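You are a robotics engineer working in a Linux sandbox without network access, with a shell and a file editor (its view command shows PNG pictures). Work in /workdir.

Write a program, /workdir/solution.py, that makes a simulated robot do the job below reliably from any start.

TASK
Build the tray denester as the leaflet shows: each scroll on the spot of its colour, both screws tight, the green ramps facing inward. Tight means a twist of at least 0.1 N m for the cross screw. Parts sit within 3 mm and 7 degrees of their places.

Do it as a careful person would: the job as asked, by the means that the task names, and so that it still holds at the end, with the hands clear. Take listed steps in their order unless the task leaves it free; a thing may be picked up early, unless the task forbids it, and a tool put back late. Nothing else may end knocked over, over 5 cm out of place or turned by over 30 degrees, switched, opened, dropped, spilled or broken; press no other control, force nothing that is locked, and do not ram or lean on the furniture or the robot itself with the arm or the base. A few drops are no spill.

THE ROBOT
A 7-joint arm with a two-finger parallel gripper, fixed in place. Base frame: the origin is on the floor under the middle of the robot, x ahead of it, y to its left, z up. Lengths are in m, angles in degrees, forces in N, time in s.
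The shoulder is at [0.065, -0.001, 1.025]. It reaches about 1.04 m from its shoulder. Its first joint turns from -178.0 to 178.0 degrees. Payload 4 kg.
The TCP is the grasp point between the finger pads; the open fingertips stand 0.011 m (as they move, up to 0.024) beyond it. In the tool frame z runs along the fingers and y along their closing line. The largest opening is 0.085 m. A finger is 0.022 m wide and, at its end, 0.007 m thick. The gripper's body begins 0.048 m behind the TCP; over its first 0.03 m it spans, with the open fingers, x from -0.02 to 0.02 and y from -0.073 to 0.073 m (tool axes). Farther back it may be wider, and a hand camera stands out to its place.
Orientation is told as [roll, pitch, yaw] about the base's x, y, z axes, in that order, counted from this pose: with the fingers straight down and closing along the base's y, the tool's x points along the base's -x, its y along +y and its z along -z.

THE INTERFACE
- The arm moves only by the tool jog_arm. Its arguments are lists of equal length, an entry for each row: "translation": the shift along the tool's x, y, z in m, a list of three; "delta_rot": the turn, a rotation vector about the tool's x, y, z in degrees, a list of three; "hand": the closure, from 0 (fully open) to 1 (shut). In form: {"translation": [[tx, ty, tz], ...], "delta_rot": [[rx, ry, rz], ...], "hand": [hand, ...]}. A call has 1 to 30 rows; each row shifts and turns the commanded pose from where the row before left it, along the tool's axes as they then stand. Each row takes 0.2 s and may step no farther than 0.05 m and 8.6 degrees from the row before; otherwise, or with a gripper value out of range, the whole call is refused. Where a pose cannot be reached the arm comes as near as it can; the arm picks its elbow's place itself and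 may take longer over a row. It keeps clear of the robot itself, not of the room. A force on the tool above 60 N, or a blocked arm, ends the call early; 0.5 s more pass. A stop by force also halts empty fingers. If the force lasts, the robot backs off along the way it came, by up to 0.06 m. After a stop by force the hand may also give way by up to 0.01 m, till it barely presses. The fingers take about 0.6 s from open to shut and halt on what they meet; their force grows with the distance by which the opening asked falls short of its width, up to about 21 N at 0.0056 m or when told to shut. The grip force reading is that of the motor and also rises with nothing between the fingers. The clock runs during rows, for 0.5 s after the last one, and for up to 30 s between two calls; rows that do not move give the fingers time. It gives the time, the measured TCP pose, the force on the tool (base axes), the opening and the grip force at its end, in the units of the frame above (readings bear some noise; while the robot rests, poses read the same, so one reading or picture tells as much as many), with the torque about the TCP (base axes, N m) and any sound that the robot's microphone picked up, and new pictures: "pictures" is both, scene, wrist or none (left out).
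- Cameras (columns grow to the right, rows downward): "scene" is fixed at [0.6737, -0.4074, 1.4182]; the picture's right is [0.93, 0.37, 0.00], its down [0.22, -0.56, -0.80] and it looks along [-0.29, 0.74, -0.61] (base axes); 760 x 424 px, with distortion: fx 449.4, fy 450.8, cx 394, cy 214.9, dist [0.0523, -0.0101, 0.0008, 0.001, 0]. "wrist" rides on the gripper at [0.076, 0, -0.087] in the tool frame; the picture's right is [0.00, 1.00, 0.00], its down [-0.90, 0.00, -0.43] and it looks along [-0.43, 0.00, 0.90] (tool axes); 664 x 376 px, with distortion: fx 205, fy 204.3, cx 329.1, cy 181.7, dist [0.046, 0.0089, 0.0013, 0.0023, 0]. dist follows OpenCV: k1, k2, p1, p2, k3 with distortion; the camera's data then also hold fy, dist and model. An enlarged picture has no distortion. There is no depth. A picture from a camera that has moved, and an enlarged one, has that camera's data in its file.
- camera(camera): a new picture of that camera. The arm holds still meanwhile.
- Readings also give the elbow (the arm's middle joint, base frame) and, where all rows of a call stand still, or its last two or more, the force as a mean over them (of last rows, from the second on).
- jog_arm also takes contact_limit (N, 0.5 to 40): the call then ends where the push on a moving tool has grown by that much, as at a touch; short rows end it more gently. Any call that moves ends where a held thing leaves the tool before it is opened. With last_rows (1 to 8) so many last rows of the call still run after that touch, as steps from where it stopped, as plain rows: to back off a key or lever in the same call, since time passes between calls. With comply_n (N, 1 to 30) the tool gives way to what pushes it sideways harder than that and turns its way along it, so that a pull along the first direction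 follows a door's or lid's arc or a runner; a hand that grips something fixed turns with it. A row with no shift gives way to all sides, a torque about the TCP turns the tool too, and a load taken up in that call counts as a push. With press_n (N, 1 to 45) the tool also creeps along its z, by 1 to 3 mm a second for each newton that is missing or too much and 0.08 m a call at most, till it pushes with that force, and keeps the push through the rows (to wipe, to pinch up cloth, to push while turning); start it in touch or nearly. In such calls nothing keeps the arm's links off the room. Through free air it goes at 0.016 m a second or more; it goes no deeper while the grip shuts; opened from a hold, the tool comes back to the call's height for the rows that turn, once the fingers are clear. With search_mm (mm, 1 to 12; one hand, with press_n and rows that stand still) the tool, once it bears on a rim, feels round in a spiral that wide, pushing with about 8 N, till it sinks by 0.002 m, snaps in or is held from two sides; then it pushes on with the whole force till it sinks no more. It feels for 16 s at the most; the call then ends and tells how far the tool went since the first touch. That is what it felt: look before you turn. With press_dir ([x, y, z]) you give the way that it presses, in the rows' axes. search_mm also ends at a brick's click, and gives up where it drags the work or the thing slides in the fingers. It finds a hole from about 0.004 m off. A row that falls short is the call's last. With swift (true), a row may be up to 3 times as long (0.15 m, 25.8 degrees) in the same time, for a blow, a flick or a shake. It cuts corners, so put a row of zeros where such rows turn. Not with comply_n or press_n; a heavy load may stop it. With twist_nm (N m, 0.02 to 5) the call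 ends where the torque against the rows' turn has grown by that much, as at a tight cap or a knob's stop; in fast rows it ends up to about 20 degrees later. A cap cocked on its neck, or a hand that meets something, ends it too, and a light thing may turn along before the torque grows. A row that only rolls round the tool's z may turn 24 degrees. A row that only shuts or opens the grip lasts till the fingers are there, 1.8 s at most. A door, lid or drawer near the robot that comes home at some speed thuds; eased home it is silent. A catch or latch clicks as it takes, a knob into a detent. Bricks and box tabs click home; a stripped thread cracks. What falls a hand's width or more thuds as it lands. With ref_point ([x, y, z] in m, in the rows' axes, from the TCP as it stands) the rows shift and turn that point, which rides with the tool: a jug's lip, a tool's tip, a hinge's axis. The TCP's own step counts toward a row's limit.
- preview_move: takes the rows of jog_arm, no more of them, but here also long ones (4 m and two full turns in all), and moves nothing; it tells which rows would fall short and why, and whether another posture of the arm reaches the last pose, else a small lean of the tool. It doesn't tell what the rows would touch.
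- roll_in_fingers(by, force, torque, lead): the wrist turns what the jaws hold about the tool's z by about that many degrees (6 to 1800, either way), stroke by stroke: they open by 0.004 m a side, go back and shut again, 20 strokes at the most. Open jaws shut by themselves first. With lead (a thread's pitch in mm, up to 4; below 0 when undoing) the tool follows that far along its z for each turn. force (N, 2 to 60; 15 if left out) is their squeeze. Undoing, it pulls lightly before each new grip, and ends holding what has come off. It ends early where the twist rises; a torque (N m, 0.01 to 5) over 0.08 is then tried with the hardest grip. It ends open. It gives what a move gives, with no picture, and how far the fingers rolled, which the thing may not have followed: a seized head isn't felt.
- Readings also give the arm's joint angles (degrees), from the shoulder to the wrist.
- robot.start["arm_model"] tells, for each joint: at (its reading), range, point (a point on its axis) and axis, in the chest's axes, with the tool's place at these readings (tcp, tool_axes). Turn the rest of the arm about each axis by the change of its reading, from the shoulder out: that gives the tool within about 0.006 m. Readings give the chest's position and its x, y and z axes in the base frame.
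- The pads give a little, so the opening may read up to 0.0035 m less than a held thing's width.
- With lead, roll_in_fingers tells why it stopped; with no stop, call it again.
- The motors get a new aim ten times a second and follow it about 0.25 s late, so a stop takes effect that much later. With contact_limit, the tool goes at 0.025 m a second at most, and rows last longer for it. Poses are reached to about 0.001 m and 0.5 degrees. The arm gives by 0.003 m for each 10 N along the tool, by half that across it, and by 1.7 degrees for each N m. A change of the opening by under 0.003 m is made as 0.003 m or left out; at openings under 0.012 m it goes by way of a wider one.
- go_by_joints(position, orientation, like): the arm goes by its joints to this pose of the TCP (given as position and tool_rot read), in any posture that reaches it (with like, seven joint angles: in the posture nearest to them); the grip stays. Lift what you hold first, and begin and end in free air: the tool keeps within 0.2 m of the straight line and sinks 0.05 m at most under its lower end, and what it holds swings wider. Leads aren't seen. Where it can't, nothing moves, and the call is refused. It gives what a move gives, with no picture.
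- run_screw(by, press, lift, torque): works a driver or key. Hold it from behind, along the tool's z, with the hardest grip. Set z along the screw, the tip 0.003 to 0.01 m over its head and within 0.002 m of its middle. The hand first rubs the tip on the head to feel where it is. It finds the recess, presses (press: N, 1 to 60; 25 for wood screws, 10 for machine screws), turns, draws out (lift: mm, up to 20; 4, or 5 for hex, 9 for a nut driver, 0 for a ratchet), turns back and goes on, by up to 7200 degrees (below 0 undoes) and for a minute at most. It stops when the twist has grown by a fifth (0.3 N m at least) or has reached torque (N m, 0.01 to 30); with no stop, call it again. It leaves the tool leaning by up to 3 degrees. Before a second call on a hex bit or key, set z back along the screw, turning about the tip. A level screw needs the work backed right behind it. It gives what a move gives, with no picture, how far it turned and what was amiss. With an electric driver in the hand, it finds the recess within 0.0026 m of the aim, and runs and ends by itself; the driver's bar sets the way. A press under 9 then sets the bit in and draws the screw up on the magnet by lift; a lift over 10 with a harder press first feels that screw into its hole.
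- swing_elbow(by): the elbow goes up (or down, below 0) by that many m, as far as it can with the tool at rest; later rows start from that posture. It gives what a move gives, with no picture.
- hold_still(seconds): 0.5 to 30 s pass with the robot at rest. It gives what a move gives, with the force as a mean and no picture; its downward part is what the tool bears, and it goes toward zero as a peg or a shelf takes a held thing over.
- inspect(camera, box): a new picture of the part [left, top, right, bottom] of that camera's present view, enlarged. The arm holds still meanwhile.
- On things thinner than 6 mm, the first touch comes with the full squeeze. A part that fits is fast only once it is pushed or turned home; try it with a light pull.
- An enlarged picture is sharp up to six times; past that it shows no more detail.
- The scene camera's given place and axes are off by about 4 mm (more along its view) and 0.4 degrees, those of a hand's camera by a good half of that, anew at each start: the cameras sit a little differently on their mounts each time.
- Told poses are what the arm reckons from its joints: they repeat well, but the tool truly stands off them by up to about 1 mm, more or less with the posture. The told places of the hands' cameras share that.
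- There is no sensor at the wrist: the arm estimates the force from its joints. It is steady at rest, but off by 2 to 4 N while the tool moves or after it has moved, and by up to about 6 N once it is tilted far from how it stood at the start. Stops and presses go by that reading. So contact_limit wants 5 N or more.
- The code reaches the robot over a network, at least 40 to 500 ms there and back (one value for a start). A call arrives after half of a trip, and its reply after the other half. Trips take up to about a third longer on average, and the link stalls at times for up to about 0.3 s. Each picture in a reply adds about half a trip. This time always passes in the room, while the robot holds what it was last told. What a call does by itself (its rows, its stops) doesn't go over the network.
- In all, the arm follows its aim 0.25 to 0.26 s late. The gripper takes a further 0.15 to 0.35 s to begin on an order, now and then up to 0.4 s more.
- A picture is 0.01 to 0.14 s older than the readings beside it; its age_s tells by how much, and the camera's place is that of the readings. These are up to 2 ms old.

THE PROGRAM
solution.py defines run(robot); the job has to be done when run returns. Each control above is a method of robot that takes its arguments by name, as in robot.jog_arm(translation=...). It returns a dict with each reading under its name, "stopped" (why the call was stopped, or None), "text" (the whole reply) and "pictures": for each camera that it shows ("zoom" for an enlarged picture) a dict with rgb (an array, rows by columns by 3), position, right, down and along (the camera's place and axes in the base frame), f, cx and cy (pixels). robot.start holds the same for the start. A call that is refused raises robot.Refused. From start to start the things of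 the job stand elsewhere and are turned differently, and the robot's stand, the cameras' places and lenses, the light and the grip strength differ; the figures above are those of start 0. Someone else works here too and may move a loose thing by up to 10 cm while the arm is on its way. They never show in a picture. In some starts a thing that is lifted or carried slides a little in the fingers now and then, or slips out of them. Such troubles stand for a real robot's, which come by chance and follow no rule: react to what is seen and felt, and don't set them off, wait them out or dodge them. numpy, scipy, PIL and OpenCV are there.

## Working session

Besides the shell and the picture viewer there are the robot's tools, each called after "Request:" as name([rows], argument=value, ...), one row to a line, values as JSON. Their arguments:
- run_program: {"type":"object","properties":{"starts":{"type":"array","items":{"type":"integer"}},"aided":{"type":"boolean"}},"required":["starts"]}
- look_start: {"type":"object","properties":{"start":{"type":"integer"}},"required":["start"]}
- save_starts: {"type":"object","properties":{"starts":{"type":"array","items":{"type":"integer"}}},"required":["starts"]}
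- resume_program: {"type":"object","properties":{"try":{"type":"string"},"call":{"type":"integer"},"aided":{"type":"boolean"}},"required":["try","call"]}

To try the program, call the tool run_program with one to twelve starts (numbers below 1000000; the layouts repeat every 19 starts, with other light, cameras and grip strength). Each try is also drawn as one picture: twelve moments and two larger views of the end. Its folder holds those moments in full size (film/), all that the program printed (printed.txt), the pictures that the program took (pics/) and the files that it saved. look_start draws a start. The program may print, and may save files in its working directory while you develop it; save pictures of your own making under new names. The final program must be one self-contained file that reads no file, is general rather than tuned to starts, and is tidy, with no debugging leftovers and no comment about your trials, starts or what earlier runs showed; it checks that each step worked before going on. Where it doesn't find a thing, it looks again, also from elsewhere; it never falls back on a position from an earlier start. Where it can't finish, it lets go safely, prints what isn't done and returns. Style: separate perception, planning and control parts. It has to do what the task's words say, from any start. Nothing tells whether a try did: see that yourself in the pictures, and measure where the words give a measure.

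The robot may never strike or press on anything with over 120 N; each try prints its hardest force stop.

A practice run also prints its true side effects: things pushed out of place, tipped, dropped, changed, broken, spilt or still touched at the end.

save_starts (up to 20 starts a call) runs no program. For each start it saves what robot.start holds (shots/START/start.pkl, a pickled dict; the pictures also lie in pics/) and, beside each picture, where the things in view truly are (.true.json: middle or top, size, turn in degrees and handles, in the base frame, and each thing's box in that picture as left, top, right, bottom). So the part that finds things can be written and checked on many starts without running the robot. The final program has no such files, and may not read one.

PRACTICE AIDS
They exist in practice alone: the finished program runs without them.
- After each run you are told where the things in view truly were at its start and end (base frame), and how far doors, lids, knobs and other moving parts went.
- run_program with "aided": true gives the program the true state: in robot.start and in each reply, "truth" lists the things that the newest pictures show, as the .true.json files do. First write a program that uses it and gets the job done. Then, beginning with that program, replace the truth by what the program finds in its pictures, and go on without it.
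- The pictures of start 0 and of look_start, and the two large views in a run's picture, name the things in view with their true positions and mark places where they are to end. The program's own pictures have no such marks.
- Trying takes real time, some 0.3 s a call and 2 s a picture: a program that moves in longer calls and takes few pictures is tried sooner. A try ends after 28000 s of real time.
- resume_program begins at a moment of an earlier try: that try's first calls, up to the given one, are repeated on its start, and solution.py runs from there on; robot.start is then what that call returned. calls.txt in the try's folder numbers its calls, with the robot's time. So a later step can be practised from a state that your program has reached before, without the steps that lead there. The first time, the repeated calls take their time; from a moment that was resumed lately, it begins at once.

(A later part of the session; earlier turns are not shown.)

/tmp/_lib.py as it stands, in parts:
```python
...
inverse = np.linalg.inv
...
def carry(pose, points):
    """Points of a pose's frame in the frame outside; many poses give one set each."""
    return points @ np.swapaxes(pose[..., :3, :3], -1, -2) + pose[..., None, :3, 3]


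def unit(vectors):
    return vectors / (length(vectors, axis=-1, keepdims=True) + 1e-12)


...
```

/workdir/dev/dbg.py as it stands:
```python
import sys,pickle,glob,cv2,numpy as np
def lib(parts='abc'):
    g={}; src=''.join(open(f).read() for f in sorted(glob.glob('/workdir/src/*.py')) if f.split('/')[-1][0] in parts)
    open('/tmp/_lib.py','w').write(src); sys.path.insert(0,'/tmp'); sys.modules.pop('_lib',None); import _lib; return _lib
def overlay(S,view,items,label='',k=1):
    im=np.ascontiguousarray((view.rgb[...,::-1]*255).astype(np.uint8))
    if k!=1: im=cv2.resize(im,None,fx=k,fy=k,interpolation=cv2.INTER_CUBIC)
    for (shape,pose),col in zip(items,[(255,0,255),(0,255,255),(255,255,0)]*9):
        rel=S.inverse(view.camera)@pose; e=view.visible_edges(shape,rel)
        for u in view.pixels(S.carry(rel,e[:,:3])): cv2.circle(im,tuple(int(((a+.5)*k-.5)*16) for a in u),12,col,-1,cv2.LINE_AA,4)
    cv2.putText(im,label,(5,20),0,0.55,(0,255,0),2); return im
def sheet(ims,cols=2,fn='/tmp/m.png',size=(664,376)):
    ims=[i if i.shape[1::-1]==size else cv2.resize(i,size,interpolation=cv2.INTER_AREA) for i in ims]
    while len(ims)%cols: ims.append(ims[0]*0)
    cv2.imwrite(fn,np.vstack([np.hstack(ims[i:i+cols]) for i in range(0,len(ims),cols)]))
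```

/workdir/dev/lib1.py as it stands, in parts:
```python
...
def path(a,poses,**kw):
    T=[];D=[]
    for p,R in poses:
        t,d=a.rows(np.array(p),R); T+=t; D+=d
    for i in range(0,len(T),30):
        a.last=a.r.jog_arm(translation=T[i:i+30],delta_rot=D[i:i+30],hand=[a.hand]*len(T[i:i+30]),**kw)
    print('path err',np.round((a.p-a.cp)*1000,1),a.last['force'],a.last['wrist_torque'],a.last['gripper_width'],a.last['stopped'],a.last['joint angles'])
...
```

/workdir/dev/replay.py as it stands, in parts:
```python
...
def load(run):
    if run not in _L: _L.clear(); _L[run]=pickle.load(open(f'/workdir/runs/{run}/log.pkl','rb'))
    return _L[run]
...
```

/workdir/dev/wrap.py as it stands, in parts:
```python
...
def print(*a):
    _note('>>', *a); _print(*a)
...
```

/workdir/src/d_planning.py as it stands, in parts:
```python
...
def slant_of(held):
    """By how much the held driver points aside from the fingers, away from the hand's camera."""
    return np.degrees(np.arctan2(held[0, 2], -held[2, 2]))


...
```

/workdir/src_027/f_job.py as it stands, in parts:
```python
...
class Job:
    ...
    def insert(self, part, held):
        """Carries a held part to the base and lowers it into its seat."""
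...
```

```bash
cd /workdir && cat > dev/drv_held.py <<'EOF'
import sys,glob,re,pickle,cv2,numpy as np; sys.path.insert(0,'/workdir/dev')
from dbg import lib
S=lib('abcd')
from _lib import *
out=[]
for d in sorted(glob.glob('/workdir/runs/03[2-9]_*')+glob.glob('/workdir/runs/04*_*')):
    try: txt=open(d+'/log.txt').read(); L=None
    except FileNotFoundError: continue
    for m in re.finditer(r'held bring driver pic (\d+)',txt):
        L=L or pickle.load(open(d+'/log.pkl','rb')); e=L[int(m[1])]
        T=[t for t in e['truth'] or [] if 'driver' in t['name']]
        if not T: continue
        out.append((d.split('/')[-1],int(m[1]),e,T[0]))
pickle.dump(out,open('/workdir/dev/drv_held.pkl','wb'))
print(len(out))
for run,i,e,t in out:
    _,pose,sup,guess,cam,tool,op=e['fits'][0]
    c,h=1000*np.array(t['centre']),1000*np.array(t['handles'][0]); ax=unit(h-c); tip=c-101.7*ax
    ti=inverse(tool); a=ti[:3,:3]@ax
    true=np.degrees(np.arctan2(a[0],-a[2])); cc=carry(ti,c[None])[0]
    def er(p): 
        hh=ti@p; return '%5.1f [%5.1f %5.1f %5.1f]'%(slant_of(hh)-true,*(carry(hh,np.array([[0,0,101.7]]))[0]-cc))
    print(run[:3],run[9:].rjust(3),'%3d'%i,'true %5.1f'%true,'| guess',er(guess),'| fit',er(pose),'%.2f'%sup,'w%.1f'%op)
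EOF
python dev/drv_held.py
```

```text
531
032  52  78 true  90.0 | guess  -3.7 [  0.8   0.8   3.6] | fit  -3.7 [  0.6   0.9   3.0] 0.62 w33.1
032  52  79 true  90.3 | guess  -4.0 [  0.7   0.7   2.8] | fit  -4.0 [  0.7   0.5   2.2] 0.68 w33.1
032  52  80 true  89.7 | guess  -3.4 [  1.0   0.6   2.4] | fit  -3.4 [  0.8   0.5   1.9] 0.62 w33.1
032  52  84 true  89.5 | guess  -3.0 [ -5.1  -0.4   5.9] | fit  -3.0 [ -4.6   0.2   5.3] 0.37 w31.7
032  52  85 true  90.6 | guess  -4.1 [ -4.9   0.1   6.8] | fit  -4.1 [ -3.8   0.7   6.2] 0.43 w31.7
032  52  89 true  91.2 | guess  -4.7 [  0.8  -0.3   3.9] | fit  -4.7 [  0.9  -0.2   3.2] 0.57 w33.5
032  52  90 true  90.2 | guess  -3.8 [  1.3  -0.1   3.0] | fit  -3.8 [  1.5  -0.5   2.3] 0.69 w33.5
032  52  91 true  89.8 | guess  -3.3 [  0.4  -0.3   3.6] | fit  -3.3 [  0.6  -0.5   2.7] 0.65 w33.5
032  52  93 true  90.7 | guess  -4.2 [  0.5   0.7   5.4] | fit  -4.2 [  0.3   0.6   3.7] 0.60 w31.7
032  52  94 true  90.5 | guess  -4.0 [  0.4   0.8   5.0] | fit  -4.0 [  0.2   0.8   3.4] 0.61 w31.7
032  52  98 true  90.4 | guess  -3.8 [  0.6   1.0   3.5] | fit  -3.8 [  0.6   0.7   3.1] 0.62 w33.1
032  52  99 true  90.4 | guess  -3.8 [  0.2   1.9   3.6] | fit  -3.8 [  0.4   1.6   2.8] 0.74 w33.1
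032  52 100 true  90.5 | guess  -4.0 [  0.5   1.1   3.3] | fit  -4.0 [  0.8   0.8   2.4] 0.73 w33.1
032  52 105 true  90.5 | guess  -4.0 [ -5.7   0.9   6.0] | fit  -3.9 [ -0.3   0.6   3.4] 0.71 w31.7
032  52 106 true  90.6 | guess  -4.0 [ -0.7   0.8   3.4] | fit  -4.0 [ -0.5   1.0   2.8] 0.63 w31.7
032  52 110 true  91.3 | guess  -4.8 [ -0.1   1.0   4.0] | fit  -4.8 [ -0.0   0.7   3.6] 0.61 w33.1
032  52 111 true  90.6 | guess  -4.1 [  0.5   1.5   3.6] | fit  -4.1 [  0.7   1.2   3.0] 0.73 w33.1
032  52 112 true  89.6 | guess  -3.2 [  0.8   1.3   3.1] | fit  -3.2 [  1.1   1.0   2.4] 0.71 w33.1
032  52 114 true  90.4 | guess  -3.8 [  1.8   0.8   4.8] | fit  -3.8 [  0.3   0.9   3.2] 0.58 w31.7
032  52 115 true  89.7 | guess  -3.2 [  1.5   0.8   4.4] | fit  -3.2 [  0.1   1.0   2.8] 0.52 w31.7
032  52 119 true  90.4 | guess  -3.8 [ -0.2   1.8   3.9] | fit  -3.8 [ -0.0   1.1   3.4] 0.62 w33.5
032  52 120 true  90.6 | guess  -4.0 [  0.0   1.6   3.2] | fit  -4.0 [  0.3   0.9   2.3] 0.68 w33.5
032  52 121 true  90.4 | guess  -3.8 [  0.0   0.9   3.3] | fit  -3.8 [  0.7   0.3   2.3] 0.68 w33.5
032  52 124 true  90.3 | guess  -3.8 [  1.3   0.5   6.3] | fit  -3.8 [ -0.3   0.7   4.2] 0.50 w31.7
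032  52 125 true  89.8 | guess  -3.3 [ -0.2   0.1   3.7] | fit  -3.3 [  0.2  -0.0   2.4] 0.68 w31.7
032  53  81 true  90.3 | guess  -3.8 [ -0.0  -0.8   2.9] | fit  -3.8 [  1.3   0.8   2.4] 0.70 w32.1
032  53  90 true  90.4 | guess  -3.7 [ -1.0  -0.5   3.7] | fit  -3.7 [  0.7   1.1   2.5] 0.64 w32.1
032  53  99 true  90.4 | guess  -3.5 [ -0.6  -0.0   3.7] | fit  -3.5 [  0.5   1.2   2.6] 0.65 w31.6
032  53 108 true  90.1 | guess  -3.0 [ -0.9   0.1   4.2] | fit  -3.0 [  0.3   1.5   2.9] 0.55 w31.6
032  53 117 true  90.0 | guess  -3.9 [ -0.5  -0.3   4.7] | fit  -2.7 [  0.6   1.0   1.8] 0.63 w31.6
032  53 126 true  90.3 | guess  -4.5 [ -0.6  -1.0   5.4] | fit  -4.5 [  1.4   1.1   4.6] 0.55 w31.6
032  53 135 true  90.3 | guess  -3.4 [ -1.0  -0.7   5.5] | fit  -3.0 [  0.2   0.8   2.5] 0.62 w31.6
032  53 144 true  91.2 | guess  -4.3 [ -1.6  -0.7   4.4] | fit  -4.3 [  0.1   0.7   3.3] 0.66 w31.6
032  53 153 true  91.1 | guess  -4.8 [ -0.2  -0.3   5.9] | fit  -4.2 [  0.9   0.9   2.9] 0.63 w31.6
032  53 162 true  91.1 | guess  -3.4 [ -1.3   0.1   4.1] | fit  -3.4 [ -0.2   1.6   2.9] 0.61 w31.6
032  54 100 true  90.1 | guess  -3.3 [ -0.4  -0.4   1.8] | fit  -3.3 [  0.9   0.7   1.6] 0.65 w33.3
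032  54 101 true  90.4 | guess  -3.6 [ -0.1  -0.9   0.8] | fit  -3.6 [  1.2   0.3   0.7] 0.64 w33.3
032  54 107 true  88.6 | guess  -2.1 [ -0.4   1.5   7.2] | fit   7.2 [ -1.6   1.3  -2.6] 0.35 w31.5
032  54 108 true  87.9 | guess  -1.4 [  0.5   1.2   6.1] | fit  -1.4 [ -0.6   1.3   5.7] 0.23 w31.5
032  54 119 true  90.2 | guess  -3.5 [  0.2   1.3   2.8] | fit  -3.5 [  0.9   0.4   1.7] 0.66 w32.9
032  54 120 true  90.8 | guess  -4.0 [ -0.4   1.2   2.7] | fit  -4.0 [  0.3   0.4   1.4] 0.71 w32.9
032  54 123 true  89.0 | guess  -2.5 [  1.4   1.9   7.2] | fit   1.9 [ -7.4   1.9   7.0] 0.40 w31.5
032  54 124 true  89.5 | guess  -3.0 [  0.9   1.3   6.8] | fit   1.4 [ -8.1   1.2   6.7] 0.41 w31.5
032  54 135 true  89.7 | guess  -3.1 [  0.1   0.7   3.7] | fit  -4.1 [  1.3   0.4   1.7] 0.72 w32.9
032  54 136 true  90.0 | guess  -4.5 [  0.6   0.5   1.3] | fit  -4.5 [  0.6   0.6   1.2] 0.69 w32.9
032  54 140 true  88.6 | guess  -2.1 [ -4.6   1.9   6.3] | fit  -2.1 [ -4.3   2.1   5.9] 0.36 w31.5
032  54 141 true  89.3 | guess  -2.8 [ -4.6   1.2   7.5] | fit  -2.8 [ -4.2   1.2   7.1] 0.30 w31.5
032  54 152 true  89.6 | guess  -3.0 [ -0.5   0.7   3.8] | fit  -3.0 [  0.4   0.3   2.5] 0.61 w32.9
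032  54 153 true  89.6 | guess  -3.0 [ -0.0   0.9   2.5] | fit  -4.1 [  1.7   0.6   0.8] 0.74 w32.9
032  55  80 true  90.3 | guess  -3.7 [  1.1  -0.1   3.1] | fit  -3.7 [  0.8  -0.5   2.2] 0.62 w33.2
032  55  81 true  91.1 | guess  -4.6 [  0.6   0.3   5.7] | fit  -4.6 [  0.4  -0.4   4.8] 0.57 w33.2
032  55  82 true  90.0 | guess  -3.4 [  0.6   0.8   2.9] | fit  -3.4 [  0.4   0.1   2.1] 0.66 w33.2
032  55  88 true  90.4 | guess  -3.9 [ -4.7   1.2   6.1] | fit  -3.9 [ -4.5   0.5   5.3] 0.34 w31.6
032  55  89 true  89.9 | guess  -3.4 [ -4.7   0.5   5.9] | fit  -3.4 [ -4.8  -0.3   5.3] 0.35 w31.6
032  55  93 true  91.2 | guess  -4.8 [  0.5   0.2   2.9] | fit  -4.8 [  0.6  -0.1   2.1] 0.64 w33.2
032  55  94 true  90.9 | guess  -4.5 [  0.8   0.3   3.1] | fit  -4.5 [  0.7  -0.6   2.6] 0.63 w33.2
032  55  95 true  90.7 | guess  -4.3 [  0.8   0.6   2.5] | fit  -4.3 [  0.9  -0.1   1.5] 0.69 w33.2
032  55  99 true  92.1 | guess  -5.6 [-11.8   0.8   7.4] | fit  -8.6 [ -7.7  -0.1   9.4] 0.40 w31.6
032  55 100 true  91.7 | guess  -5.2 [-11.6   0.8   7.7] | fit  -7.8 [ -7.6   0.0   9.3] 0.45 w31.6
032  55 111 true  96.8 | guess  -4.1 [ -0.7  -0.3   4.9] | fit  -5.6 [  0.6  -0.2   3.7] 0.69 w33.6
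032  55 112 true  96.5 | guess  -5.2 [  0.3   0.0   3.2] | fit  -5.2 [  0.3  -0.1   3.2] 0.69 w33.6
032  55 113 true  96.1 | guess  -4.9 [  0.5   0.4   2.4] | fit  -4.9 [  0.3   0.4   2.6] 0.65 w33.6
032  55 115 true  90.1 | guess  -3.6 [  3.7  -0.2   5.4] | fit  20.4 [-11.1   0.2 -14.8] 0.41 w31.6
032  55 126 true  91.0 | guess  -4.4 [  1.0   0.3   2.6] | fit  -4.4 [  1.0   0.2   2.4] 0.72 w33.2
032  55 127 true  91.1 | guess  -4.5 [  0.2  -0.2   3.0] | fit  -4.5 [  0.1  -0.8   3.0] 0.65 w33.2
032  55 128 true  91.0 | guess  -4.3 [  0.7   0.3   2.6] | fit  -4.3 [  0.8  -0.1   2.4] 0.70 w33.2
032  55 130 true  91.2 | guess  -4.7 [  0.4   0.3   3.9] | fit  -4.7 [  0.2   0.3   3.0] 0.72 w31.6
032  55 131 true  90.7 | guess  -4.2 [  0.5   1.0   2.5] | fit  -4.2 [  0.2   0.9   1.7] 0.71 w31.6
032  56  78 true  96.3 | guess  -3.6 [  0.4   0.1   2.7] | fit  -3.6 [  0.2   0.5   2.3] 0.69 w32.8
032  56  79 true  97.1 | guess  -4.4 [  0.3   0.4   3.3] | fit  -4.4 [  0.0   0.7   3.0] 0.70 w32.3
032  56  80 true  94.7 | guess  -2.0 [  1.2   0.3   0.3] | fit  -2.0 [  0.8  -0.1   0.1] 0.53 w31.9
032  56  83 true  99.0 | guess  -6.4 [ -6.8   0.8   1.6] | fit -14.1 [-14.1  -0.6  16.8] 0.44 w31.9
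032  56  94 true 103.1 | guess  -4.5 [ -1.6   0.5   5.1] | fit  -4.5 [ -1.3  -0.1   4.0] 0.73 w31.9
032  56  95 true 102.4 | guess  -3.8 [ -0.4   0.6   4.5] | fit  -3.8 [  0.0  -0.0   3.3] 0.75 w31.9
032  56  96 true 101.8 | guess  -3.2 [ -0.5   0.6   3.8] | fit  -3.2 [ -0.3  -0.0   2.8] 0.68 w31.9
032  56 101 true  97.8 | guess  -5.1 [-15.7  -2.2   1.4] | fit  -5.1 [-15.5  -2.0   1.3] 0.17 w31.9
032  56 112 true 102.7 | guess  -4.1 [  0.3  -0.3   4.7] | fit  -4.1 [ -0.3   0.2   3.7] 0.69 w32.3
032  56 113 true 103.5 | guess  -4.9 [  0.6  -1.1   5.3] | fit  -4.9 [ -0.1  -0.6   4.4] 0.75 w32.3
032  56 114 true 103.1 | guess  -4.5 [ -0.0  -0.3   4.5] | fit  -4.5 [ -0.9   0.1   3.8] 0.64 w32.3
032  56 116 true 100.3 | guess  -7.7 [ -5.5   0.8   0.4] | fit  -7.7 [ -5.8  -0.1   0.4] 0.35 w31.9
032  56 127 true 106.6 | guess  -2.0 [ -1.9   0.9   3.7] | fit  -2.0 [ -1.7   1.4   2.8] 0.50 w34.3
032  56 128 true 107.1 | guess  -2.5 [ -1.4   1.3   4.5] | fit  -2.5 [ -1.4   1.7   3.8] 0.46 w34.3
032  56 129 true 106.5 | guess  -1.9 [ -2.0   1.0   3.7] | fit  -5.1 [  0.2   1.3   1.8] 0.61 w34.3
032  56 130 true 107.3 | guess  -5.9 [  1.0   1.4   3.0] | fit  -5.9 [  0.8   1.4   3.0] 0.62 w34.3
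032  56 139 true  90.3 | guess   2.3 [-22.8   1.1  -4.9] | fit -13.7 [-28.8   1.3  19.9] 0.40 w33.2
032  57  87 true  90.6 | guess  -4.1 [ -0.7   0.8   5.7] | fit  -5.2 [  0.5   0.1   3.1] 0.62 w32.8
032  57  88 true  90.4 | guess  -5.0 [  1.2  -0.2   3.0] | fit  -5.0 [  1.4  -0.4   2.8] 0.69 w32.8
032  57  91 true  90.5 | guess  -4.0 [  2.8   0.2   6.0] | fit  -4.0 [  1.0   0.2   4.2] 0.29 w31.6
032  57 102 true  90.8 | guess  -4.4 [ -0.0   0.2   3.6] | fit  -4.4 [  0.3   0.2   2.5] 0.57 w32.8
032  57 103 true  90.5 | guess  -4.1 [  0.1  -0.1   4.5] | fit  -4.1 [  0.4  -0.2   3.7] 0.53 w32.8
032  57 104 true  90.4 | guess  -4.0 [ -0.4   0.2   3.8] | fit  -4.0 [ -0.1   0.3   2.7] 0.64 w32.8
032  57 109 true  88.1 | guess  -1.6 [ -6.3   0.2   3.4] | fit  -3.6 [  0.4   0.4   2.6] 0.62 w31.6
032  57 110 true  86.1 | guess  -1.6 [ -0.6   0.1   0.1] | fit  -1.6 [ -0.1   0.1   0.0] 0.57 w31.6
032  57 114 true  90.2 | guess  -3.6 [  0.3   0.8   2.7] | fit  -3.6 [  0.3   0.0   2.2] 0.67 w32.8
032  57 115 true  90.7 | guess  -4.2 [  0.6   0.4   2.5] | fit  -4.2 [  0.5  -0.1   1.9] 0.69 w32.4
032  57 122 true  88.0 | guess  -1.5 [ -2.8  -0.3   9.1] | fit   8.0 [ -2.1   0.2  -2.5] 0.36 w31.6
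032  57 131 true -87.4 | guess   2.1 [ -0.6  -4.1   0.4] | fit   2.1 [ -1.6  -4.0   1.1] 0.65 w29.6
032  58  76 true  91.1 | guess  -4.6 [  1.8   0.2   3.3] | fit  -4.6 [  2.3  -0.7   2.6] 0.66 w32.7
032  58  77 true  91.3 | guess  -4.8 [  0.6   0.4   2.9] | fit  -4.8 [  1.0  -0.5   2.2] 0.73 w32.7
032  58  80 true  88.8 | guess  -2.3 [  2.8   1.2   3.8] | fit  -2.3 [  0.8  -0.0   2.5] 0.36 w31.6
032  58  91 true  90.4 | guess  -4.0 [  0.4  -0.2   4.7] | fit  -4.0 [  0.7  -0.5   3.6] 0.49 w33.2
032  58 101 true  90.0 | guess  -3.4 [  0.8  -3.8   1.9] | fit  -3.4 [  1.1  -3.7   1.5] 0.59 w33.5
032  58 102 true  89.5 | guess  -2.9 [  0.2  -3.2   0.8] | fit  -2.9 [  0.4  -3.1   0.5] 0.60 w33.5
032  58 103 true  89.8 | guess  -3.2 [  0.8  -3.7   1.6] | fit  -3.2 [  0.9  -3.9   1.7] 0.58 w33.5
032  58 114 true  93.9 | guess  -0.1 [ -0.2   3.8  -0.6] | fit  -0.1 [ -0.3   3.5  -0.7] 0.54 w30.0
032  58 115 true  94.0 | guess  -0.2 [ -1.2   3.9   0.2] | fit  -0.2 [ -1.3   3.7  -0.0] 0.52 w30.0
032  58 116 true  93.5 | guess   0.3 [ -0.4   4.1   0.2] | fit   0.3 [ -0.5   3.9   0.2] 0.51 w30.0
032  58 126 true  84.9 | guess   1.7 [  0.1   3.7  -0.4] | fit   1.7 [ -2.2   3.2   0.1] 0.63 w30.0
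032  58 127 true  84.5 | guess   2.0 [ -0.4   4.2  -1.2] | fit   2.0 [ -2.2   3.3  -1.1] 0.54 w29.7
032  58 129 true  84.6 | guess   1.9 [  0.2   4.7  -0.3] | fit   1.9 [ -1.7   3.1  -1.1] 0.52 w29.2
032  58 130 true  83.2 | guess   3.3 [  0.5   4.9  -0.9] | fit   3.3 [ -1.1   3.2  -1.8] 0.51 w29.2
032  59 101 true  91.2 | guess  -4.4 [ -0.1  -1.6   1.7] | fit  -4.4 [  0.4  -0.8   1.8] 0.75 w33.2
032  59 102 true  91.6 | guess  -4.9 [  0.1  -1.2   1.4] | fit  -4.9 [  0.8  -0.2   1.4] 0.72 w32.9
032  59 104 true  90.1 | guess  -3.5 [  2.0  -0.7   3.9] | fit  -3.5 [  0.6  -0.3   2.3] 0.65 w31.6
032  59 105 true  89.9 | guess  -3.4 [  1.6  -0.7   3.1] | fit  -3.4 [  0.3  -0.3   1.6] 0.74 w31.6
032  59 109 true  91.0 | guess  -4.5 [ -0.8  -0.8   1.6] | fit  -4.5 [  0.6   0.0   1.7] 0.76 w33.2
032  59 110 true  90.6 | guess  -4.1 [  0.3  -1.9   2.0] | fit  -4.1 [  1.8  -1.2   1.9] 0.75 w33.2
032  59 111 true  90.3 | guess  -3.8 [ -0.7  -0.7   2.3] | fit  -3.8 [  0.7   0.1   2.2] 0.67 w33.2
032  59 119 true  86.2 | guess   0.4 [  1.6   1.4   6.1] | fit  18.8 [ -1.2   0.4  -8.8] 0.40 w31.6
032  59 130 true  89.2 | guess  -2.7 [ -0.6   0.4   5.1] | fit  -3.7 [ -0.3  -0.2   2.3] 0.70 w32.9
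032  59 131 true  89.2 | guess  -3.8 [ -0.2  -0.2   2.0] | fit  -3.8 [  0.3  -0.1   1.7] 0.70 w32.9
032  59 134 true  88.8 | guess  -2.3 [  4.3   0.5   5.2] | fit  -2.3 [  5.5   0.4   5.0] 0.31 w31.6
032  59 145 true  89.6 | guess  -3.1 [ -0.4  -1.1   3.2] | fit  -4.1 [  0.8  -0.8   1.6] 0.72 w32.9
032  59 146 true  89.8 | guess  -4.3 [  1.3  -0.9   1.0] | fit  -4.3 [  1.6  -0.8   0.7] 0.68 w32.9
032  59 149 true  89.1 | guess  -2.6 [ -8.8   0.5   5.7] | fit  -2.6 [ -8.6   0.6   5.0] 0.30 w31.6
032  60  78 true  90.5 | guess  -3.6 [ -0.4  -0.3   3.1] | fit  -3.6 [ -0.3  -0.2   2.5] 0.59 w33.1
032  60  79 true  91.6 | guess  -4.8 [  0.2   0.2   3.5] | fit  -4.8 [  0.3  -0.0   2.9] 0.64 w33.1
032  60  80 true  90.5 | guess  -3.6 [ -0.6  -0.0   2.7] | fit  -3.6 [ -0.4  -0.1   1.9] 0.66 w33.1
032  60  81 true  90.6 | guess  -3.7 [  0.1  -0.7   3.5] | fit  -3.7 [  0.3  -0.9   2.7] 0.70 w33.1
032  60  89 true  88.6 | guess  -2.1 [ -4.3   0.5   6.7] | fit  -2.1 [ -3.8   0.0   6.5] 0.41 w31.5
032  60  90 true  89.2 | guess  -2.7 [ -4.1  -0.4   6.4] | fit  -2.7 [ -3.6  -0.6   5.9] 0.50 w31.5
032  60  94 true  91.3 | guess  -4.8 [ -1.5  -1.3   3.2] | fit  -4.8 [ -0.0  -0.3   2.3] 0.62 w33.1
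032  60  95 true  90.2 | guess  -3.6 [ -1.5  -1.6   3.0] | fit  -3.6 [ -0.1  -0.9   2.7] 0.60 w33.1
032  60  96 true  91.1 | guess  -4.6 [ -1.1  -1.4   4.0] | fit  -4.6 [  0.1  -0.7   3.5] 0.64 w33.1
032  60  97 true  91.3 | guess  -4.8 [ -1.0  -1.3   4.4] | fit  -4.8 [  0.4  -0.5   3.8] 0.66 w33.1
032  60  99 true  89.7 | guess  -3.2 [  0.8  -0.1   5.5] | fit  -3.2 [  0.1   0.2   3.9] 0.46 w31.5
032  60 100 true  90.3 | guess  -3.8 [ -0.2  -0.2   6.0] | fit  -3.8 [ -0.9   0.2   4.2] 0.52 w31.5
032  60 104 true  90.1 | guess  -3.7 [  0.2  -0.7   3.6] | fit  -3.7 [  0.5  -0.4   2.8] 0.58 w33.1
032  60 105 true  90.4 | guess  -4.0 [  0.4  -0.6   3.3] | fit  -4.0 [  0.7  -0.7   2.5] 0.71 w33.1
032  60 106 true  90.6 | guess  -4.1 [  0.8  -0.1   4.2] | fit  -4.1 [  1.0   0.0   3.3] 0.67 w33.1
032  60 108 true  90.1 | guess  -3.6 [  1.4   0.7   5.1] | fit  -3.6 [  0.3   0.6   3.0] 0.50 w31.5
032  60 109 true  90.0 | guess  -3.5 [ -0.2   0.3   3.3] | fit  -3.5 [  0.2   0.4   2.1] 0.70 w31.5
032  60 113 true  91.3 | guess  -4.7 [  0.1  -0.7   3.4] | fit  -4.7 [  0.0  -0.0   2.5] 0.60 w33.1
032  60 114 true  90.6 | guess  -3.9 [ -0.1  -0.4   4.1] | fit  -3.9 [ -0.2   0.1   3.3] 0.69 w32.9
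032  60 115 true  91.2 | guess  -4.5 [  1.0  -0.7   3.6] | fit  -4.5 [  1.0  -0.1   2.8] 0.70 w32.9
032  60 118 true  90.1 | guess  -3.6 [ -5.4   1.3   6.1] | fit  -3.7 [  0.4   0.9   3.4] 0.55 w31.5
032  60 119 true  90.2 | guess  -3.8 [  1.0   0.3   3.1] | fit  -3.8 [  1.2   0.3   2.0] 0.70 w31.5
032  61  89 true  90.2 | guess  -3.5 [  0.3  -0.6   2.8] | fit  -3.5 [  1.5  -0.3   2.3] 0.66 w33.1
032  61  90 true  90.5 | guess  -3.8 [ -1.0  -0.5   2.5] | fit  -3.8 [  0.2  -0.3   2.1] 0.69 w33.1
032  61  91 true  90.1 | guess  -3.4 [ -0.7  -0.0   2.5] | fit  -3.4 [  0.5   0.4   2.0] 0.68 w33.1
< truncated lines 152-383 >
... 83  77 true  90.1 | guess  -3.7 [  0.7  -0.4   3.4] | fit  -3.7 [  0.8  -0.5   2.8] 0.65 w33.7
036  83  88 true  92.3 | guess  -2.3 [ -0.2   0.5   6.0] | fit   1.6 [ -0.4   0.2   0.8] 0.39 w31.7
036  83  89 true  92.3 | guess  -2.3 [  0.4   0.5   5.7] | fit  -2.3 [  0.2   0.7   4.3] 0.34 w31.7
036  84  75 true 115.0 | guess  -4.6 [ -2.0   1.4   4.4] | fit  -4.6 [ -2.2   0.9   4.3] 0.67 w33.1
036  84  76 true 114.1 | guess  -3.7 [ -0.7   0.3   2.9] | fit  -3.7 [ -1.0  -0.1   2.8] 0.65 w33.1
036  84  77 true 114.3 | guess  -3.9 [ -0.9   1.0   3.0] | fit  -3.9 [ -1.2   0.5   2.8] 0.64 w33.1
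036  84  88 true 120.1 | guess  -6.1 [-11.0   0.4  -2.3] | fit  -6.1 [-12.3   0.8  -2.5] 0.23 w31.9
036  84  89 true 120.1 | guess  -6.1 [-11.5   0.3  -2.2] | fit  -6.1 [-11.7   0.2  -2.2] 0.23 w31.9
036  85  91 true  90.1 | guess  -3.8 [  1.8   0.5   2.8] | fit  -3.8 [  1.9   0.4   2.3] 0.65 w33.3
036  85  92 true  90.6 | guess  -4.3 [  1.5   0.4   2.9] | fit  -4.3 [  1.7  -0.0   2.3] 0.67 w33.3
036  85  93 true  90.4 | guess  -4.1 [  0.5   0.7   2.8] | fit  -4.1 [  0.5   0.3   2.2] 0.64 w33.3
036  85  94 true  90.9 | guess  -4.6 [  1.1   1.0   2.8] | fit  -4.6 [  1.1   0.6   2.2] 0.69 w33.3
036  85 103 true  93.9 | guess  -3.9 [ -2.3   0.2   4.8] | fit  -4.1 [ -0.1   0.5   2.4] 0.64 w31.7
036  86  77 true  91.0 | guess  -4.7 [ -0.6  -0.4   3.8] | fit  -4.7 [  0.3  -0.4   3.0] 0.55 w33.2
036  86  78 true  90.6 | guess  -4.2 [  0.2   0.0   3.7] | fit  -4.2 [  1.1  -0.9   3.1] 0.56 w33.2
036  86  79 true  90.5 | guess  -4.2 [  0.1  -0.2   4.2] | fit  -4.2 [  1.0  -0.7   3.2] 0.66 w33.2
036  86  88 true  90.0 | guess   0.0 [  4.4  -0.5  12.4] | fit  23.8 [ -6.3  -0.1  -5.7] 0.35 w31.6
036  86  89 true  89.4 | guess   0.6 [  5.1   0.1  11.1] | fit  24.2 [ -5.3   0.5  -7.1] 0.36 w31.6
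036  87  76 true 126.0 | guess  -3.5 [ -3.1   0.7   3.9] | fit  -3.5 [ -2.8   1.3   4.1] 0.63 w33.8
036  87  85 true 118.0 | guess  -3.4 [ -3.1   0.8   6.2] | fit  -3.4 [ -2.7   1.6   5.3] 0.59 w33.1
036  87  95 true 105.0 | guess  -6.5 [ -0.8   1.2   7.3] | fit  -4.3 [ -0.2   1.3   4.4] 0.69 w33.1
036  87  96 true 105.4 | guess  -6.9 [ -0.6   1.3   6.8] | fit  -4.3 [ -0.2   1.6   3.6] 0.74 w33.1
036  87  97 true 105.8 | guess  -7.3 [ -2.6   0.3   6.7] | fit  -4.3 [ -2.5   0.4   3.3] 0.70 w33.1
036  87  98 true 104.6 | guess  -6.1 [ -2.2   0.4   6.4] | fit  -6.1 [ -2.1   0.3   6.0] 0.57 w33.1
036  87  99 true 104.9 | guess  -6.4 [ -1.9   0.0   5.8] | fit  -6.4 [ -1.8  -0.0   5.4] 0.55 w33.1
036  87 108 true 106.3 | guess  -4.3 [-11.0  -0.6   3.2] | fit -10.3 [ -9.0   0.0   9.6] 0.44 w32.0
036  87 109 true 106.9 | guess -10.8 [ -9.2   1.0  11.0] | fit -10.8 [ -8.7   1.2  10.8] 0.48 w32.0
036  87 110 true 106.4 | guess -10.3 [ -7.8   1.6  11.0] | fit -10.3 [ -8.1   1.7  10.9] 0.46 w32.0
036  88 107 true  90.1 | guess  -3.7 [  0.3  -0.2   3.1] | fit  -3.7 [  1.0  -0.4   2.5] 0.62 w33.3
036  88 108 true  90.8 | guess  -4.4 [  0.3  -0.1   2.5] | fit  -4.4 [  0.8  -0.4   2.1] 0.63 w33.3
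036  88 109 true  90.4 | guess  -4.0 [  0.2   0.3   2.6] | fit  -4.0 [  0.8  -0.0   2.2] 0.65 w33.3
036  88 118 true  90.4 | guess  -0.4 [  6.1   0.7   9.3] | fit  22.1 [  0.6  -0.1 -12.0] 0.35 w31.7
036  88 119 true  90.5 | guess  -0.5 [  6.5   0.8  10.2] | fit  22.0 [  1.0   0.0 -11.1] 0.33 w31.7
036  89  77 true  90.2 | guess  -3.7 [  0.6  -0.2   2.3] | fit  -3.7 [  0.9   0.3   1.7] 0.62 w33.1
036  89  78 true  91.3 | guess  -4.8 [  0.1   0.5   2.9] | fit  -4.8 [  0.8   0.5   2.2] 0.61 w33.1
036  89  79 true  90.2 | guess  -3.7 [  0.9  -0.2   2.3] | fit  -3.7 [  1.2   0.3   1.7] 0.61 w33.1
036  89  90 true  93.4 | guess  -3.4 [ -1.4   1.6   6.8] | fit  -3.4 [ -2.2   1.3   6.0] 0.34 w31.7
036  89  91 true  92.9 | guess  -2.9 [ -1.8   0.7   6.9] | fit  -2.9 [ -2.7   0.2   6.1] 0.37 w31.7
036  90  76 true  90.2 | guess  -3.7 [  0.5   0.3   1.9] | fit  -3.7 [  0.6   0.1   1.3] 0.63 w33.2
036  90  77 true  89.9 | guess  -3.4 [  1.7  -0.1   2.3] | fit  -3.4 [  1.8  -0.3   1.7] 0.71 w33.2
036  90  78 true  89.8 | guess  -3.3 [  1.8  -0.3   2.4] | fit  -3.3 [  2.2  -0.5   1.8] 0.65 w33.2
036  90  91 true  86.7 | guess   3.3 [ 10.0  -1.6  12.8] | fit  14.3 [ -4.5  -1.2  11.2] 0.24 w31.2
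036  90  92 true  87.8 | guess   2.2 [  9.5  -1.1  13.4] | fit  14.6 [ -3.8  -0.5   7.4] 0.28 w31.2
038 101  83 true  90.3 | guess  -3.7 [  1.4   0.4   3.2] | fit  -3.7 [  1.3   0.4   2.6] 0.66 w33.4
038 101  84 true  90.6 | guess  -4.0 [  0.8  -0.9   3.3] | fit  -4.0 [  0.7  -1.1   2.9] 0.65 w33.1
038 101  93 true  88.7 | guess   1.3 [  7.6   0.6  12.0] | fit  24.1 [ -9.7   0.4  -4.0] 0.31 w31.5
038 101  94 true  88.1 | guess   1.9 [  7.5  -0.8  11.8] | fit  24.9 [ -9.9  -0.6  -4.4] 0.32 w31.5
038 103  75 true 113.9 | guess  -3.6 [ -0.3  -0.1   2.7] | fit  -3.6 [ -1.4   0.1   2.4] 0.72 w33.1
038 103  76 true 114.6 | guess  -4.3 [ -0.0   0.1   3.1] | fit  -4.3 [ -1.2   0.3   2.8] 0.71 w33.1
038 103  77 true 114.8 | guess  -4.5 [  0.0   0.1   3.3] | fit  -4.5 [ -1.2   0.4   3.0] 0.79 w33.1
038 103  88 true 121.3 | guess  -7.3 [ -9.5   0.4  -2.3] | fit  -7.3 [-11.0   0.4  -2.4] 0.26 w31.9
038 103  89 true 120.9 | guess  -6.9 [ -9.5   0.6  -1.8] | fit  -6.9 [-10.5   0.2  -1.6] 0.22 w31.9
038 104  76 true  91.4 | guess  -4.7 [  1.6  -0.6   3.1] | fit  -4.7 [  1.5  -0.4   2.5] 0.64 w33.3
038 104  77 true  90.5 | guess  -3.8 [  0.7  -0.9   2.0] | fit  -3.8 [  0.7  -1.0   1.3] 0.57 w33.3
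038 104  78 true  91.1 | guess  -4.4 [  0.3  -0.9   2.8] | fit  -4.4 [  0.3  -1.0   2.1] 0.66 w33.3
038 104  87 true  94.1 | guess  -4.1 [ -2.2   0.3   5.4] | fit  -4.5 [  0.1   0.4   3.1] 0.66 w31.5
038 104  88 true  93.5 | guess  -3.9 [  0.4  -0.4   2.0] | fit  -3.9 [  0.6  -0.6   1.4] 0.72 w31.5
038 105  90 true  90.1 | guess  -3.6 [ -0.2  -1.0   1.8] | fit  -3.6 [  0.3  -0.3   1.6] 0.57 w33.5
038 105  91 true  90.3 | guess  -3.8 [  0.5   0.1   3.0] | fit  -3.8 [  1.1   0.5   2.6] 0.63 w33.5
038 105 100 true  91.7 | guess  -1.7 [ -2.0   0.6   3.9] | fit  -4.4 [  0.6   0.7   3.6] 0.53 w31.7
038 105 101 true  91.6 | guess  -4.3 [  1.3   1.3   3.4] | fit  -4.3 [  1.4   1.3   2.6] 0.59 w31.7
038 106  75 true 114.8 | guess  -4.5 [ -1.4  -0.9   2.3] | fit  -4.5 [ -1.2  -0.9   2.5] 0.61 w34.1
038 106  76 true 114.3 | guess  -4.0 [ -0.8  -1.0   2.4] | fit  -4.0 [ -0.6  -1.2   2.4] 0.67 w34.1
038 106  77 true 114.2 | guess  -3.9 [ -1.0  -0.2   2.6] | fit  -3.9 [ -0.8  -0.5   2.5] 0.65 w34.1
038 106  88 true 121.8 | guess  -7.8 [-10.8   1.8  -2.5] | fit  -7.8 [-11.2   0.4  -2.6] 0.27 w31.9
038 106  89 true 121.5 | guess  -7.5 [-10.7   2.2  -3.8] | fit  -7.4 [-11.0   0.7  -4.0] 0.24 w31.9
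038 107  76 true  90.2 | guess  -3.7 [ -0.3  -1.5   2.7] | fit  -3.7 [  0.9  -0.9   2.4] 0.63 w33.3
038 107  77 true  90.2 | guess  -3.7 [ -0.4  -0.8   1.8] | fit  -3.7 [  0.6  -0.2   1.8] 0.71 w33.3
038 107  78 true  90.2 | guess  -3.6 [ -0.6  -0.9   2.2] | fit  -3.6 [  0.5  -0.3   2.1] 0.67 w33.3
038 107  89 true  93.2 | guess  -3.2 [ -3.9   0.8   5.3] | fit  -5.3 [ -0.2  -0.1   4.8] 0.53 w31.4
038 107  90 true  92.6 | guess  -4.7 [ -0.5   0.2   4.9] | fit  -4.7 [ -0.2   0.5   3.7] 0.66 w31.4
038 108  76 true  91.4 | guess  -4.7 [  2.1   0.9   3.2] | fit  -4.7 [  1.8   0.8   3.3] 0.66 w33.5
038 108  77 true  91.4 | guess  -4.7 [  0.8   1.7   2.9] | fit  -4.7 [  0.5   1.5   3.1] 0.68 w33.5
038 108  78 true  90.6 | guess  -3.9 [  0.7   1.2   3.0] | fit  -3.9 [  0.3   1.0   3.2] 0.63 w33.1
038 108  89 true  92.2 | guess  -2.2 [ -1.8   1.1   4.9] | fit  -3.5 [ -0.0   1.0   3.8] 0.69 w31.6
038 108  90 true  92.2 | guess  -3.5 [ -0.1   0.5   3.5] | fit  -3.5 [  0.0   0.6   2.9] 0.70 w31.6
038 109  75 true  90.1 | guess  -3.7 [  0.8   0.2   3.5] | fit  -3.7 [  0.3   1.1   2.9] 0.62 w33.5
038 109  76 true  90.8 | guess  -4.4 [  0.1  -0.7   3.4] | fit  -4.4 [ -0.4   0.0   3.1] 0.64 w33.2
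038 109  77 true  91.1 | guess  -4.7 [  0.4  -1.3   3.3] | fit  -4.7 [  0.1  -0.5   2.8] 0.63 w33.2
038 109  88 true  93.8 | guess  -3.8 [ -2.1   0.6   6.7] | fit  -3.8 [ -1.1  -0.0   5.0] 0.37 w31.6
038 109  89 true  93.6 | guess  -3.6 [ -2.4   0.5   7.0] | fit  -4.2 [ -0.7  -0.1   5.1] 0.47 w31.6
038 110  78 true  90.3 | guess  -3.7 [  1.6   0.0   2.4] | fit  -3.7 [  3.1   1.3   1.9] 0.71 w31.6
038 110  88 true  89.9 | guess  -3.5 [  2.1   2.4   3.5] | fit  -3.5 [  2.5   2.0   2.2] 0.74 w32.0
038 110  89 true  90.6 | guess  -4.1 [ -0.2   1.8   3.1] | fit  -4.1 [  0.3   1.2   2.0] 0.61 w32.0
038 110  90 true  91.0 | guess  -4.6 [ -0.6   2.5   3.0] | fit  -4.6 [ -0.2   2.0   1.6] 0.68 w32.0
038 110 101 true  92.6 | guess  -2.6 [ -4.5   0.6   1.6] | fit  -4.7 [ -1.1   0.4   2.7] 0.63 w31.6
038 110 102 true  92.7 | guess  -4.8 [  0.3   0.6   2.4] | fit  -4.8 [  0.5   0.7   1.7] 0.65 w31.6
038 111  93 true  91.1 | guess  -4.6 [  1.3   1.1   3.9] | fit  -4.6 [  1.2   1.0   3.5] 0.64 w33.1
038 111  94 true  91.0 | guess  -4.5 [ -0.6   0.1   4.0] | fit  -4.5 [ -0.7  -0.1   3.3] 0.69 w33.1
038 111 105 true  97.4 | guess  -3.4 [ -4.6   1.0   4.7] | fit  -3.4 [ -4.3   0.1   4.6] 0.42 w31.5
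038 111 106 true  96.9 | guess  -2.9 [ -5.4   0.6   4.8] | fit  -2.9 [ -5.1  -0.2   4.6] 0.48 w31.5
038 112  75 true  89.9 | guess  -3.5 [  0.5  -0.5   2.2] | fit  -3.5 [  0.8   0.6   2.3] 0.59 w33.2
038 112  76 true  89.6 | guess  -3.3 [  1.2  -1.2   2.0] | fit  -3.3 [  1.7  -0.6   1.9] 0.66 w33.2
038 112  77 true  90.3 | guess  -4.0 [  1.0  -0.9   2.3] | fit  -4.0 [  1.3  -0.1   2.3] 0.62 w33.2
038 112  88 true  92.5 | guess  -2.5 [ -1.4   0.6   6.7] | fit  -2.5 [ -1.9   0.0   5.7] 0.39 w31.6
038 112  89 true  93.0 | guess  -3.0 [ -1.5   0.7   7.2] | fit  -3.0 [ -2.0  -0.1   6.1] 0.43 w31.6
038  94  80 true  97.2 | guess  -4.6 [  0.2   0.2   2.2] | fit  -4.6 [  0.3   1.5   2.4] 0.65 w32.8
038  94  81 true  97.5 | guess  -4.9 [ -0.0   0.2   2.7] | fit  -4.9 [ -0.1   1.0   2.9] 0.67 w32.8
038  94  90 true  97.4 | guess  -7.4 [ -8.2  -1.4  -1.0] | fit -18.9 [ -6.0  -0.2  10.2] 0.45 w32.0
038  94  91 true  97.4 | guess -18.9 [ -6.7  -0.1  10.9] | fit -18.9 [ -6.5  -0.2  11.3] 0.52 w32.0
040 113  77 true  97.1 | guess  -4.7 [ -0.1  -0.6   2.6] | fit  -4.7 [  0.3   1.1   3.0] 0.63 w32.9
040 113  78 true  95.5 | guess  -3.0 [ -0.4   0.9   0.4] | fit  -3.0 [ -0.0   1.4   1.1] 0.68 w32.5
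040 113  79 true  93.0 | guess  -0.6 [ -0.5   0.7  -2.7] | fit  -4.5 [ -0.4   0.4   2.7] 0.64 w31.9
040 113  88 true  99.6 | guess  -5.6 [ -5.9  -1.0  -3.9] | fit -22.2 [ -3.8  -0.0  16.4] 0.33 w31.9
040 113  89 true  99.5 | guess  -5.5 [ -6.2  -1.2  -3.5] | fit  -5.5 [ -6.2   0.8  -3.7] 0.10 w31.9
040 114  87 true  89.9 | guess  -3.4 [ -0.1  -0.2   4.0] | fit  -3.4 [  0.9   0.3   2.8] 0.50 w33.1
040 114  88 true  89.5 | guess  -3.0 [ -0.2  -0.9   3.3] | fit  -3.0 [  0.5  -0.8   2.1] 0.55 w32.8
040 114  99 true  84.5 | guess  -2.5 [ -1.5  -0.4   5.8] | fit  -0.7 [ -0.3  -0.3   1.3] 0.53 w31.6
040 114 100 true  84.7 | guess  -0.9 [ -1.4   0.8   1.8] | fit  -4.2 [ -0.2   0.9   2.6] 0.68 w31.6
040 115  74 true  91.2 | guess  -4.6 [  1.1  -1.5   2.6] | fit  -4.6 [  1.6  -2.2   2.1] 0.61 w33.3
040 115  75 true  90.3 | guess  -3.7 [  1.2  -0.0   1.6] | fit  -3.7 [  1.5  -0.7   1.2] 0.66 w33.3
040 115  86 true  88.2 | guess   1.8 [ 10.1   0.6   8.1] | fit  28.7 [  0.9   0.8 -14.5] 0.32 w31.5
040 115  87 true  84.1 | guess   5.9 [  7.7  -0.4   4.6] | fit  26.9 [ -3.3  -0.1 -10.6] 0.32 w31.5
040 116  80 true  90.6 | guess  -3.7 [  0.1  -0.3   2.6] | fit  -3.7 [  0.2  -0.3   2.2] 0.70 w33.1
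040 116  81 true  90.5 | guess  -3.7 [  1.2  -0.4   2.5] | fit  -3.7 [  1.3  -0.4   1.8] 0.68 w33.1
040 116  90 true  88.2 | guess   1.8 [  8.1  -0.2   8.6] | fit  24.2 [ -0.6  -0.4 -10.4] 0.30 w31.6
040 116  91 true  84.8 | guess   5.2 [  6.7   0.6   3.5] | fit  20.2 [ -2.9   0.5  -7.9] 0.42 w31.6
040 116  92 true  79.3 | guess  25.7 [ -2.4 -10.5 -12.6] | fit  25.7 [ -2.2 -10.5 -12.5] 0.07 w35.5
040 117  74 true  90.2 | guess  -3.7 [  0.9   0.8   3.1] | fit  -3.7 [  0.3   0.8   2.4] 0.63 w33.6
040 117  75 true  90.8 | guess  -4.3 [  0.8   0.3   2.9] | fit  -4.3 [  0.1   0.2   2.6] 0.64 w33.6
040 117  76 true  91.1 | guess  -4.6 [  1.3   0.2   3.5] | fit  -4.6 [  0.7   0.2   3.1] 0.66 w33.6
040 117  87 true  93.7 | guess  -3.7 [ -1.5   1.1   6.6] | fit  -1.1 [ -7.5   0.5   8.2] 0.41 w31.7
040 117  88 true  93.2 | guess  -0.6 [ -8.0  -0.2   8.2] | fit  -0.6 [ -7.8   0.2   8.1] 0.41 w31.7
040 118  76 true  90.0 | guess  -3.6 [ -0.1  -1.1   3.6] | fit  -3.6 [  0.0  -1.0   3.3] 0.67 w33.3
040 118  77 true  90.1 | guess  -3.7 [  0.8   0.4   2.1] | fit  -3.7 [  1.0   0.2   1.8] 0.68 w33.3
040 118  78 true  90.3 | guess  -3.9 [ -0.5   0.4   2.5] | fit  -3.9 [ -0.4   0.3   2.3] 0.68 w33.3
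040 118  87 true  93.8 | guess  -3.8 [ -3.5   0.7   4.6] | fit  -5.3 [  0.3   0.3   3.8] 0.59 w31.6
040 118  88 true  93.3 | guess  -4.8 [  0.3   0.6   3.7] | fit  -4.8 [  0.5   0.4   2.8] 0.72 w31.6
040 119  74 true  90.2 | guess  -3.7 [ -0.3   0.5   2.7] | fit  -3.7 [  0.0   0.5   2.2] 0.59 w33.6
040 119  75 true  90.8 | guess  -4.2 [  0.1  -0.6   3.1] | fit  -4.2 [  0.7  -1.3   2.4] 0.68 w33.6
040 119  76 true  90.6 | guess  -4.1 [  0.8  -0.0   3.1] | fit  -4.1 [  1.2  -0.4   2.4] 0.62 w33.6
040 119  85 true  92.2 | guess  -2.2 [ -2.0   0.1   6.0] | fit  -0.9 [ -0.4  -0.1   2.3] 0.46 w31.6
040 119  86 true  92.3 | guess  -0.9 [  0.5  -0.5   2.6] | fit  -0.9 [  0.9  -0.7   2.1] 0.46 w31.6
040 120  74 true  90.8 | guess  -4.3 [  1.3  -1.8   1.3] | fit  -4.3 [  1.9  -1.0   1.1] 0.65 w33.6
040 120  75 true  90.6 | guess  -4.1 [ -0.0   0.2   2.3] | fit  -4.1 [  0.6   1.0   2.0] 0.66 w33.6
040 120  84 true  92.4 | guess  -2.4 [ -1.0   1.3   4.7] | fit  -2.4 [ -0.0   0.9   3.4] 0.31 w31.5
040 120  85 true  91.7 | guess  -1.7 [ -1.7   1.2   4.7] | fit  -4.1 [  0.1   0.8   4.3] 0.44 w31.5
040 122  73 true 115.3 | guess  -4.7 [ -1.0  -0.4   3.7] | fit  -4.7 [ -1.5  -0.4   4.0] 0.70 w33.2
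040 122  74 true 115.3 | guess  -4.6 [ -0.9   0.2   3.5] | fit  -4.6 [ -1.5   0.5   3.7] 0.66 w33.2
040 122  75 true 114.6 | guess  -4.0 [ -1.8   0.2   3.2] | fit  -4.0 [ -2.3   0.1   3.3] 0.67 w33.2
040 122  86 true 118.5 | guess  -4.5 [-10.7   1.1  -1.3] | fit  -4.5 [-11.3   0.1  -1.3] 0.27 w32.0
040 122  87 true 119.3 | guess  -5.3 [-11.0   1.8  -2.2] | fit  -5.3 [-11.1   0.9  -2.1] 0.24 w32.0
040 123  93 true  90.1 | guess  -3.5 [ -0.4  -0.4   2.3] | fit  -3.5 [  0.2   0.3   1.8] 0.69 w33.3
040 123  94 true  91.0 | guess  -4.4 [  0.0  -0.6   3.0] | fit  -4.4 [  0.6   0.1   2.6] 0.66 w33.3
040 123 103 true  94.5 | guess  -4.5 [ -3.0  -0.0   5.1] | fit  -4.5 [ -0.1   0.3   4.1] 0.60 w31.5
040 124  92 true  89.9 | guess  -3.5 [ -1.1  -1.1   2.1] | fit  -3.5 [  0.6  -0.5   2.2] 0.61 w33.2
040 124  93 true  90.2 | guess  -3.7 [ -0.6  -0.9   1.8] | fit  -3.7 [  1.1  -0.6   1.6] 0.66 w33.2
040 124  94 true  89.6 | guess  -3.1 [ -1.2  -0.5   1.1] | fit  -3.1 [  0.4   0.1   1.4] 0.65 w33.2
040 124 103 true  89.2 | guess   0.8 [  3.3   0.9   9.3] | fit  18.1 [ -4.8   0.8  -4.3] 0.34 w31.6
040 124 104 true  89.3 | guess   0.7 [  3.7   0.7   8.7] | fit  18.0 [ -4.2   0.9  -5.0] 0.34 w31.6
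```

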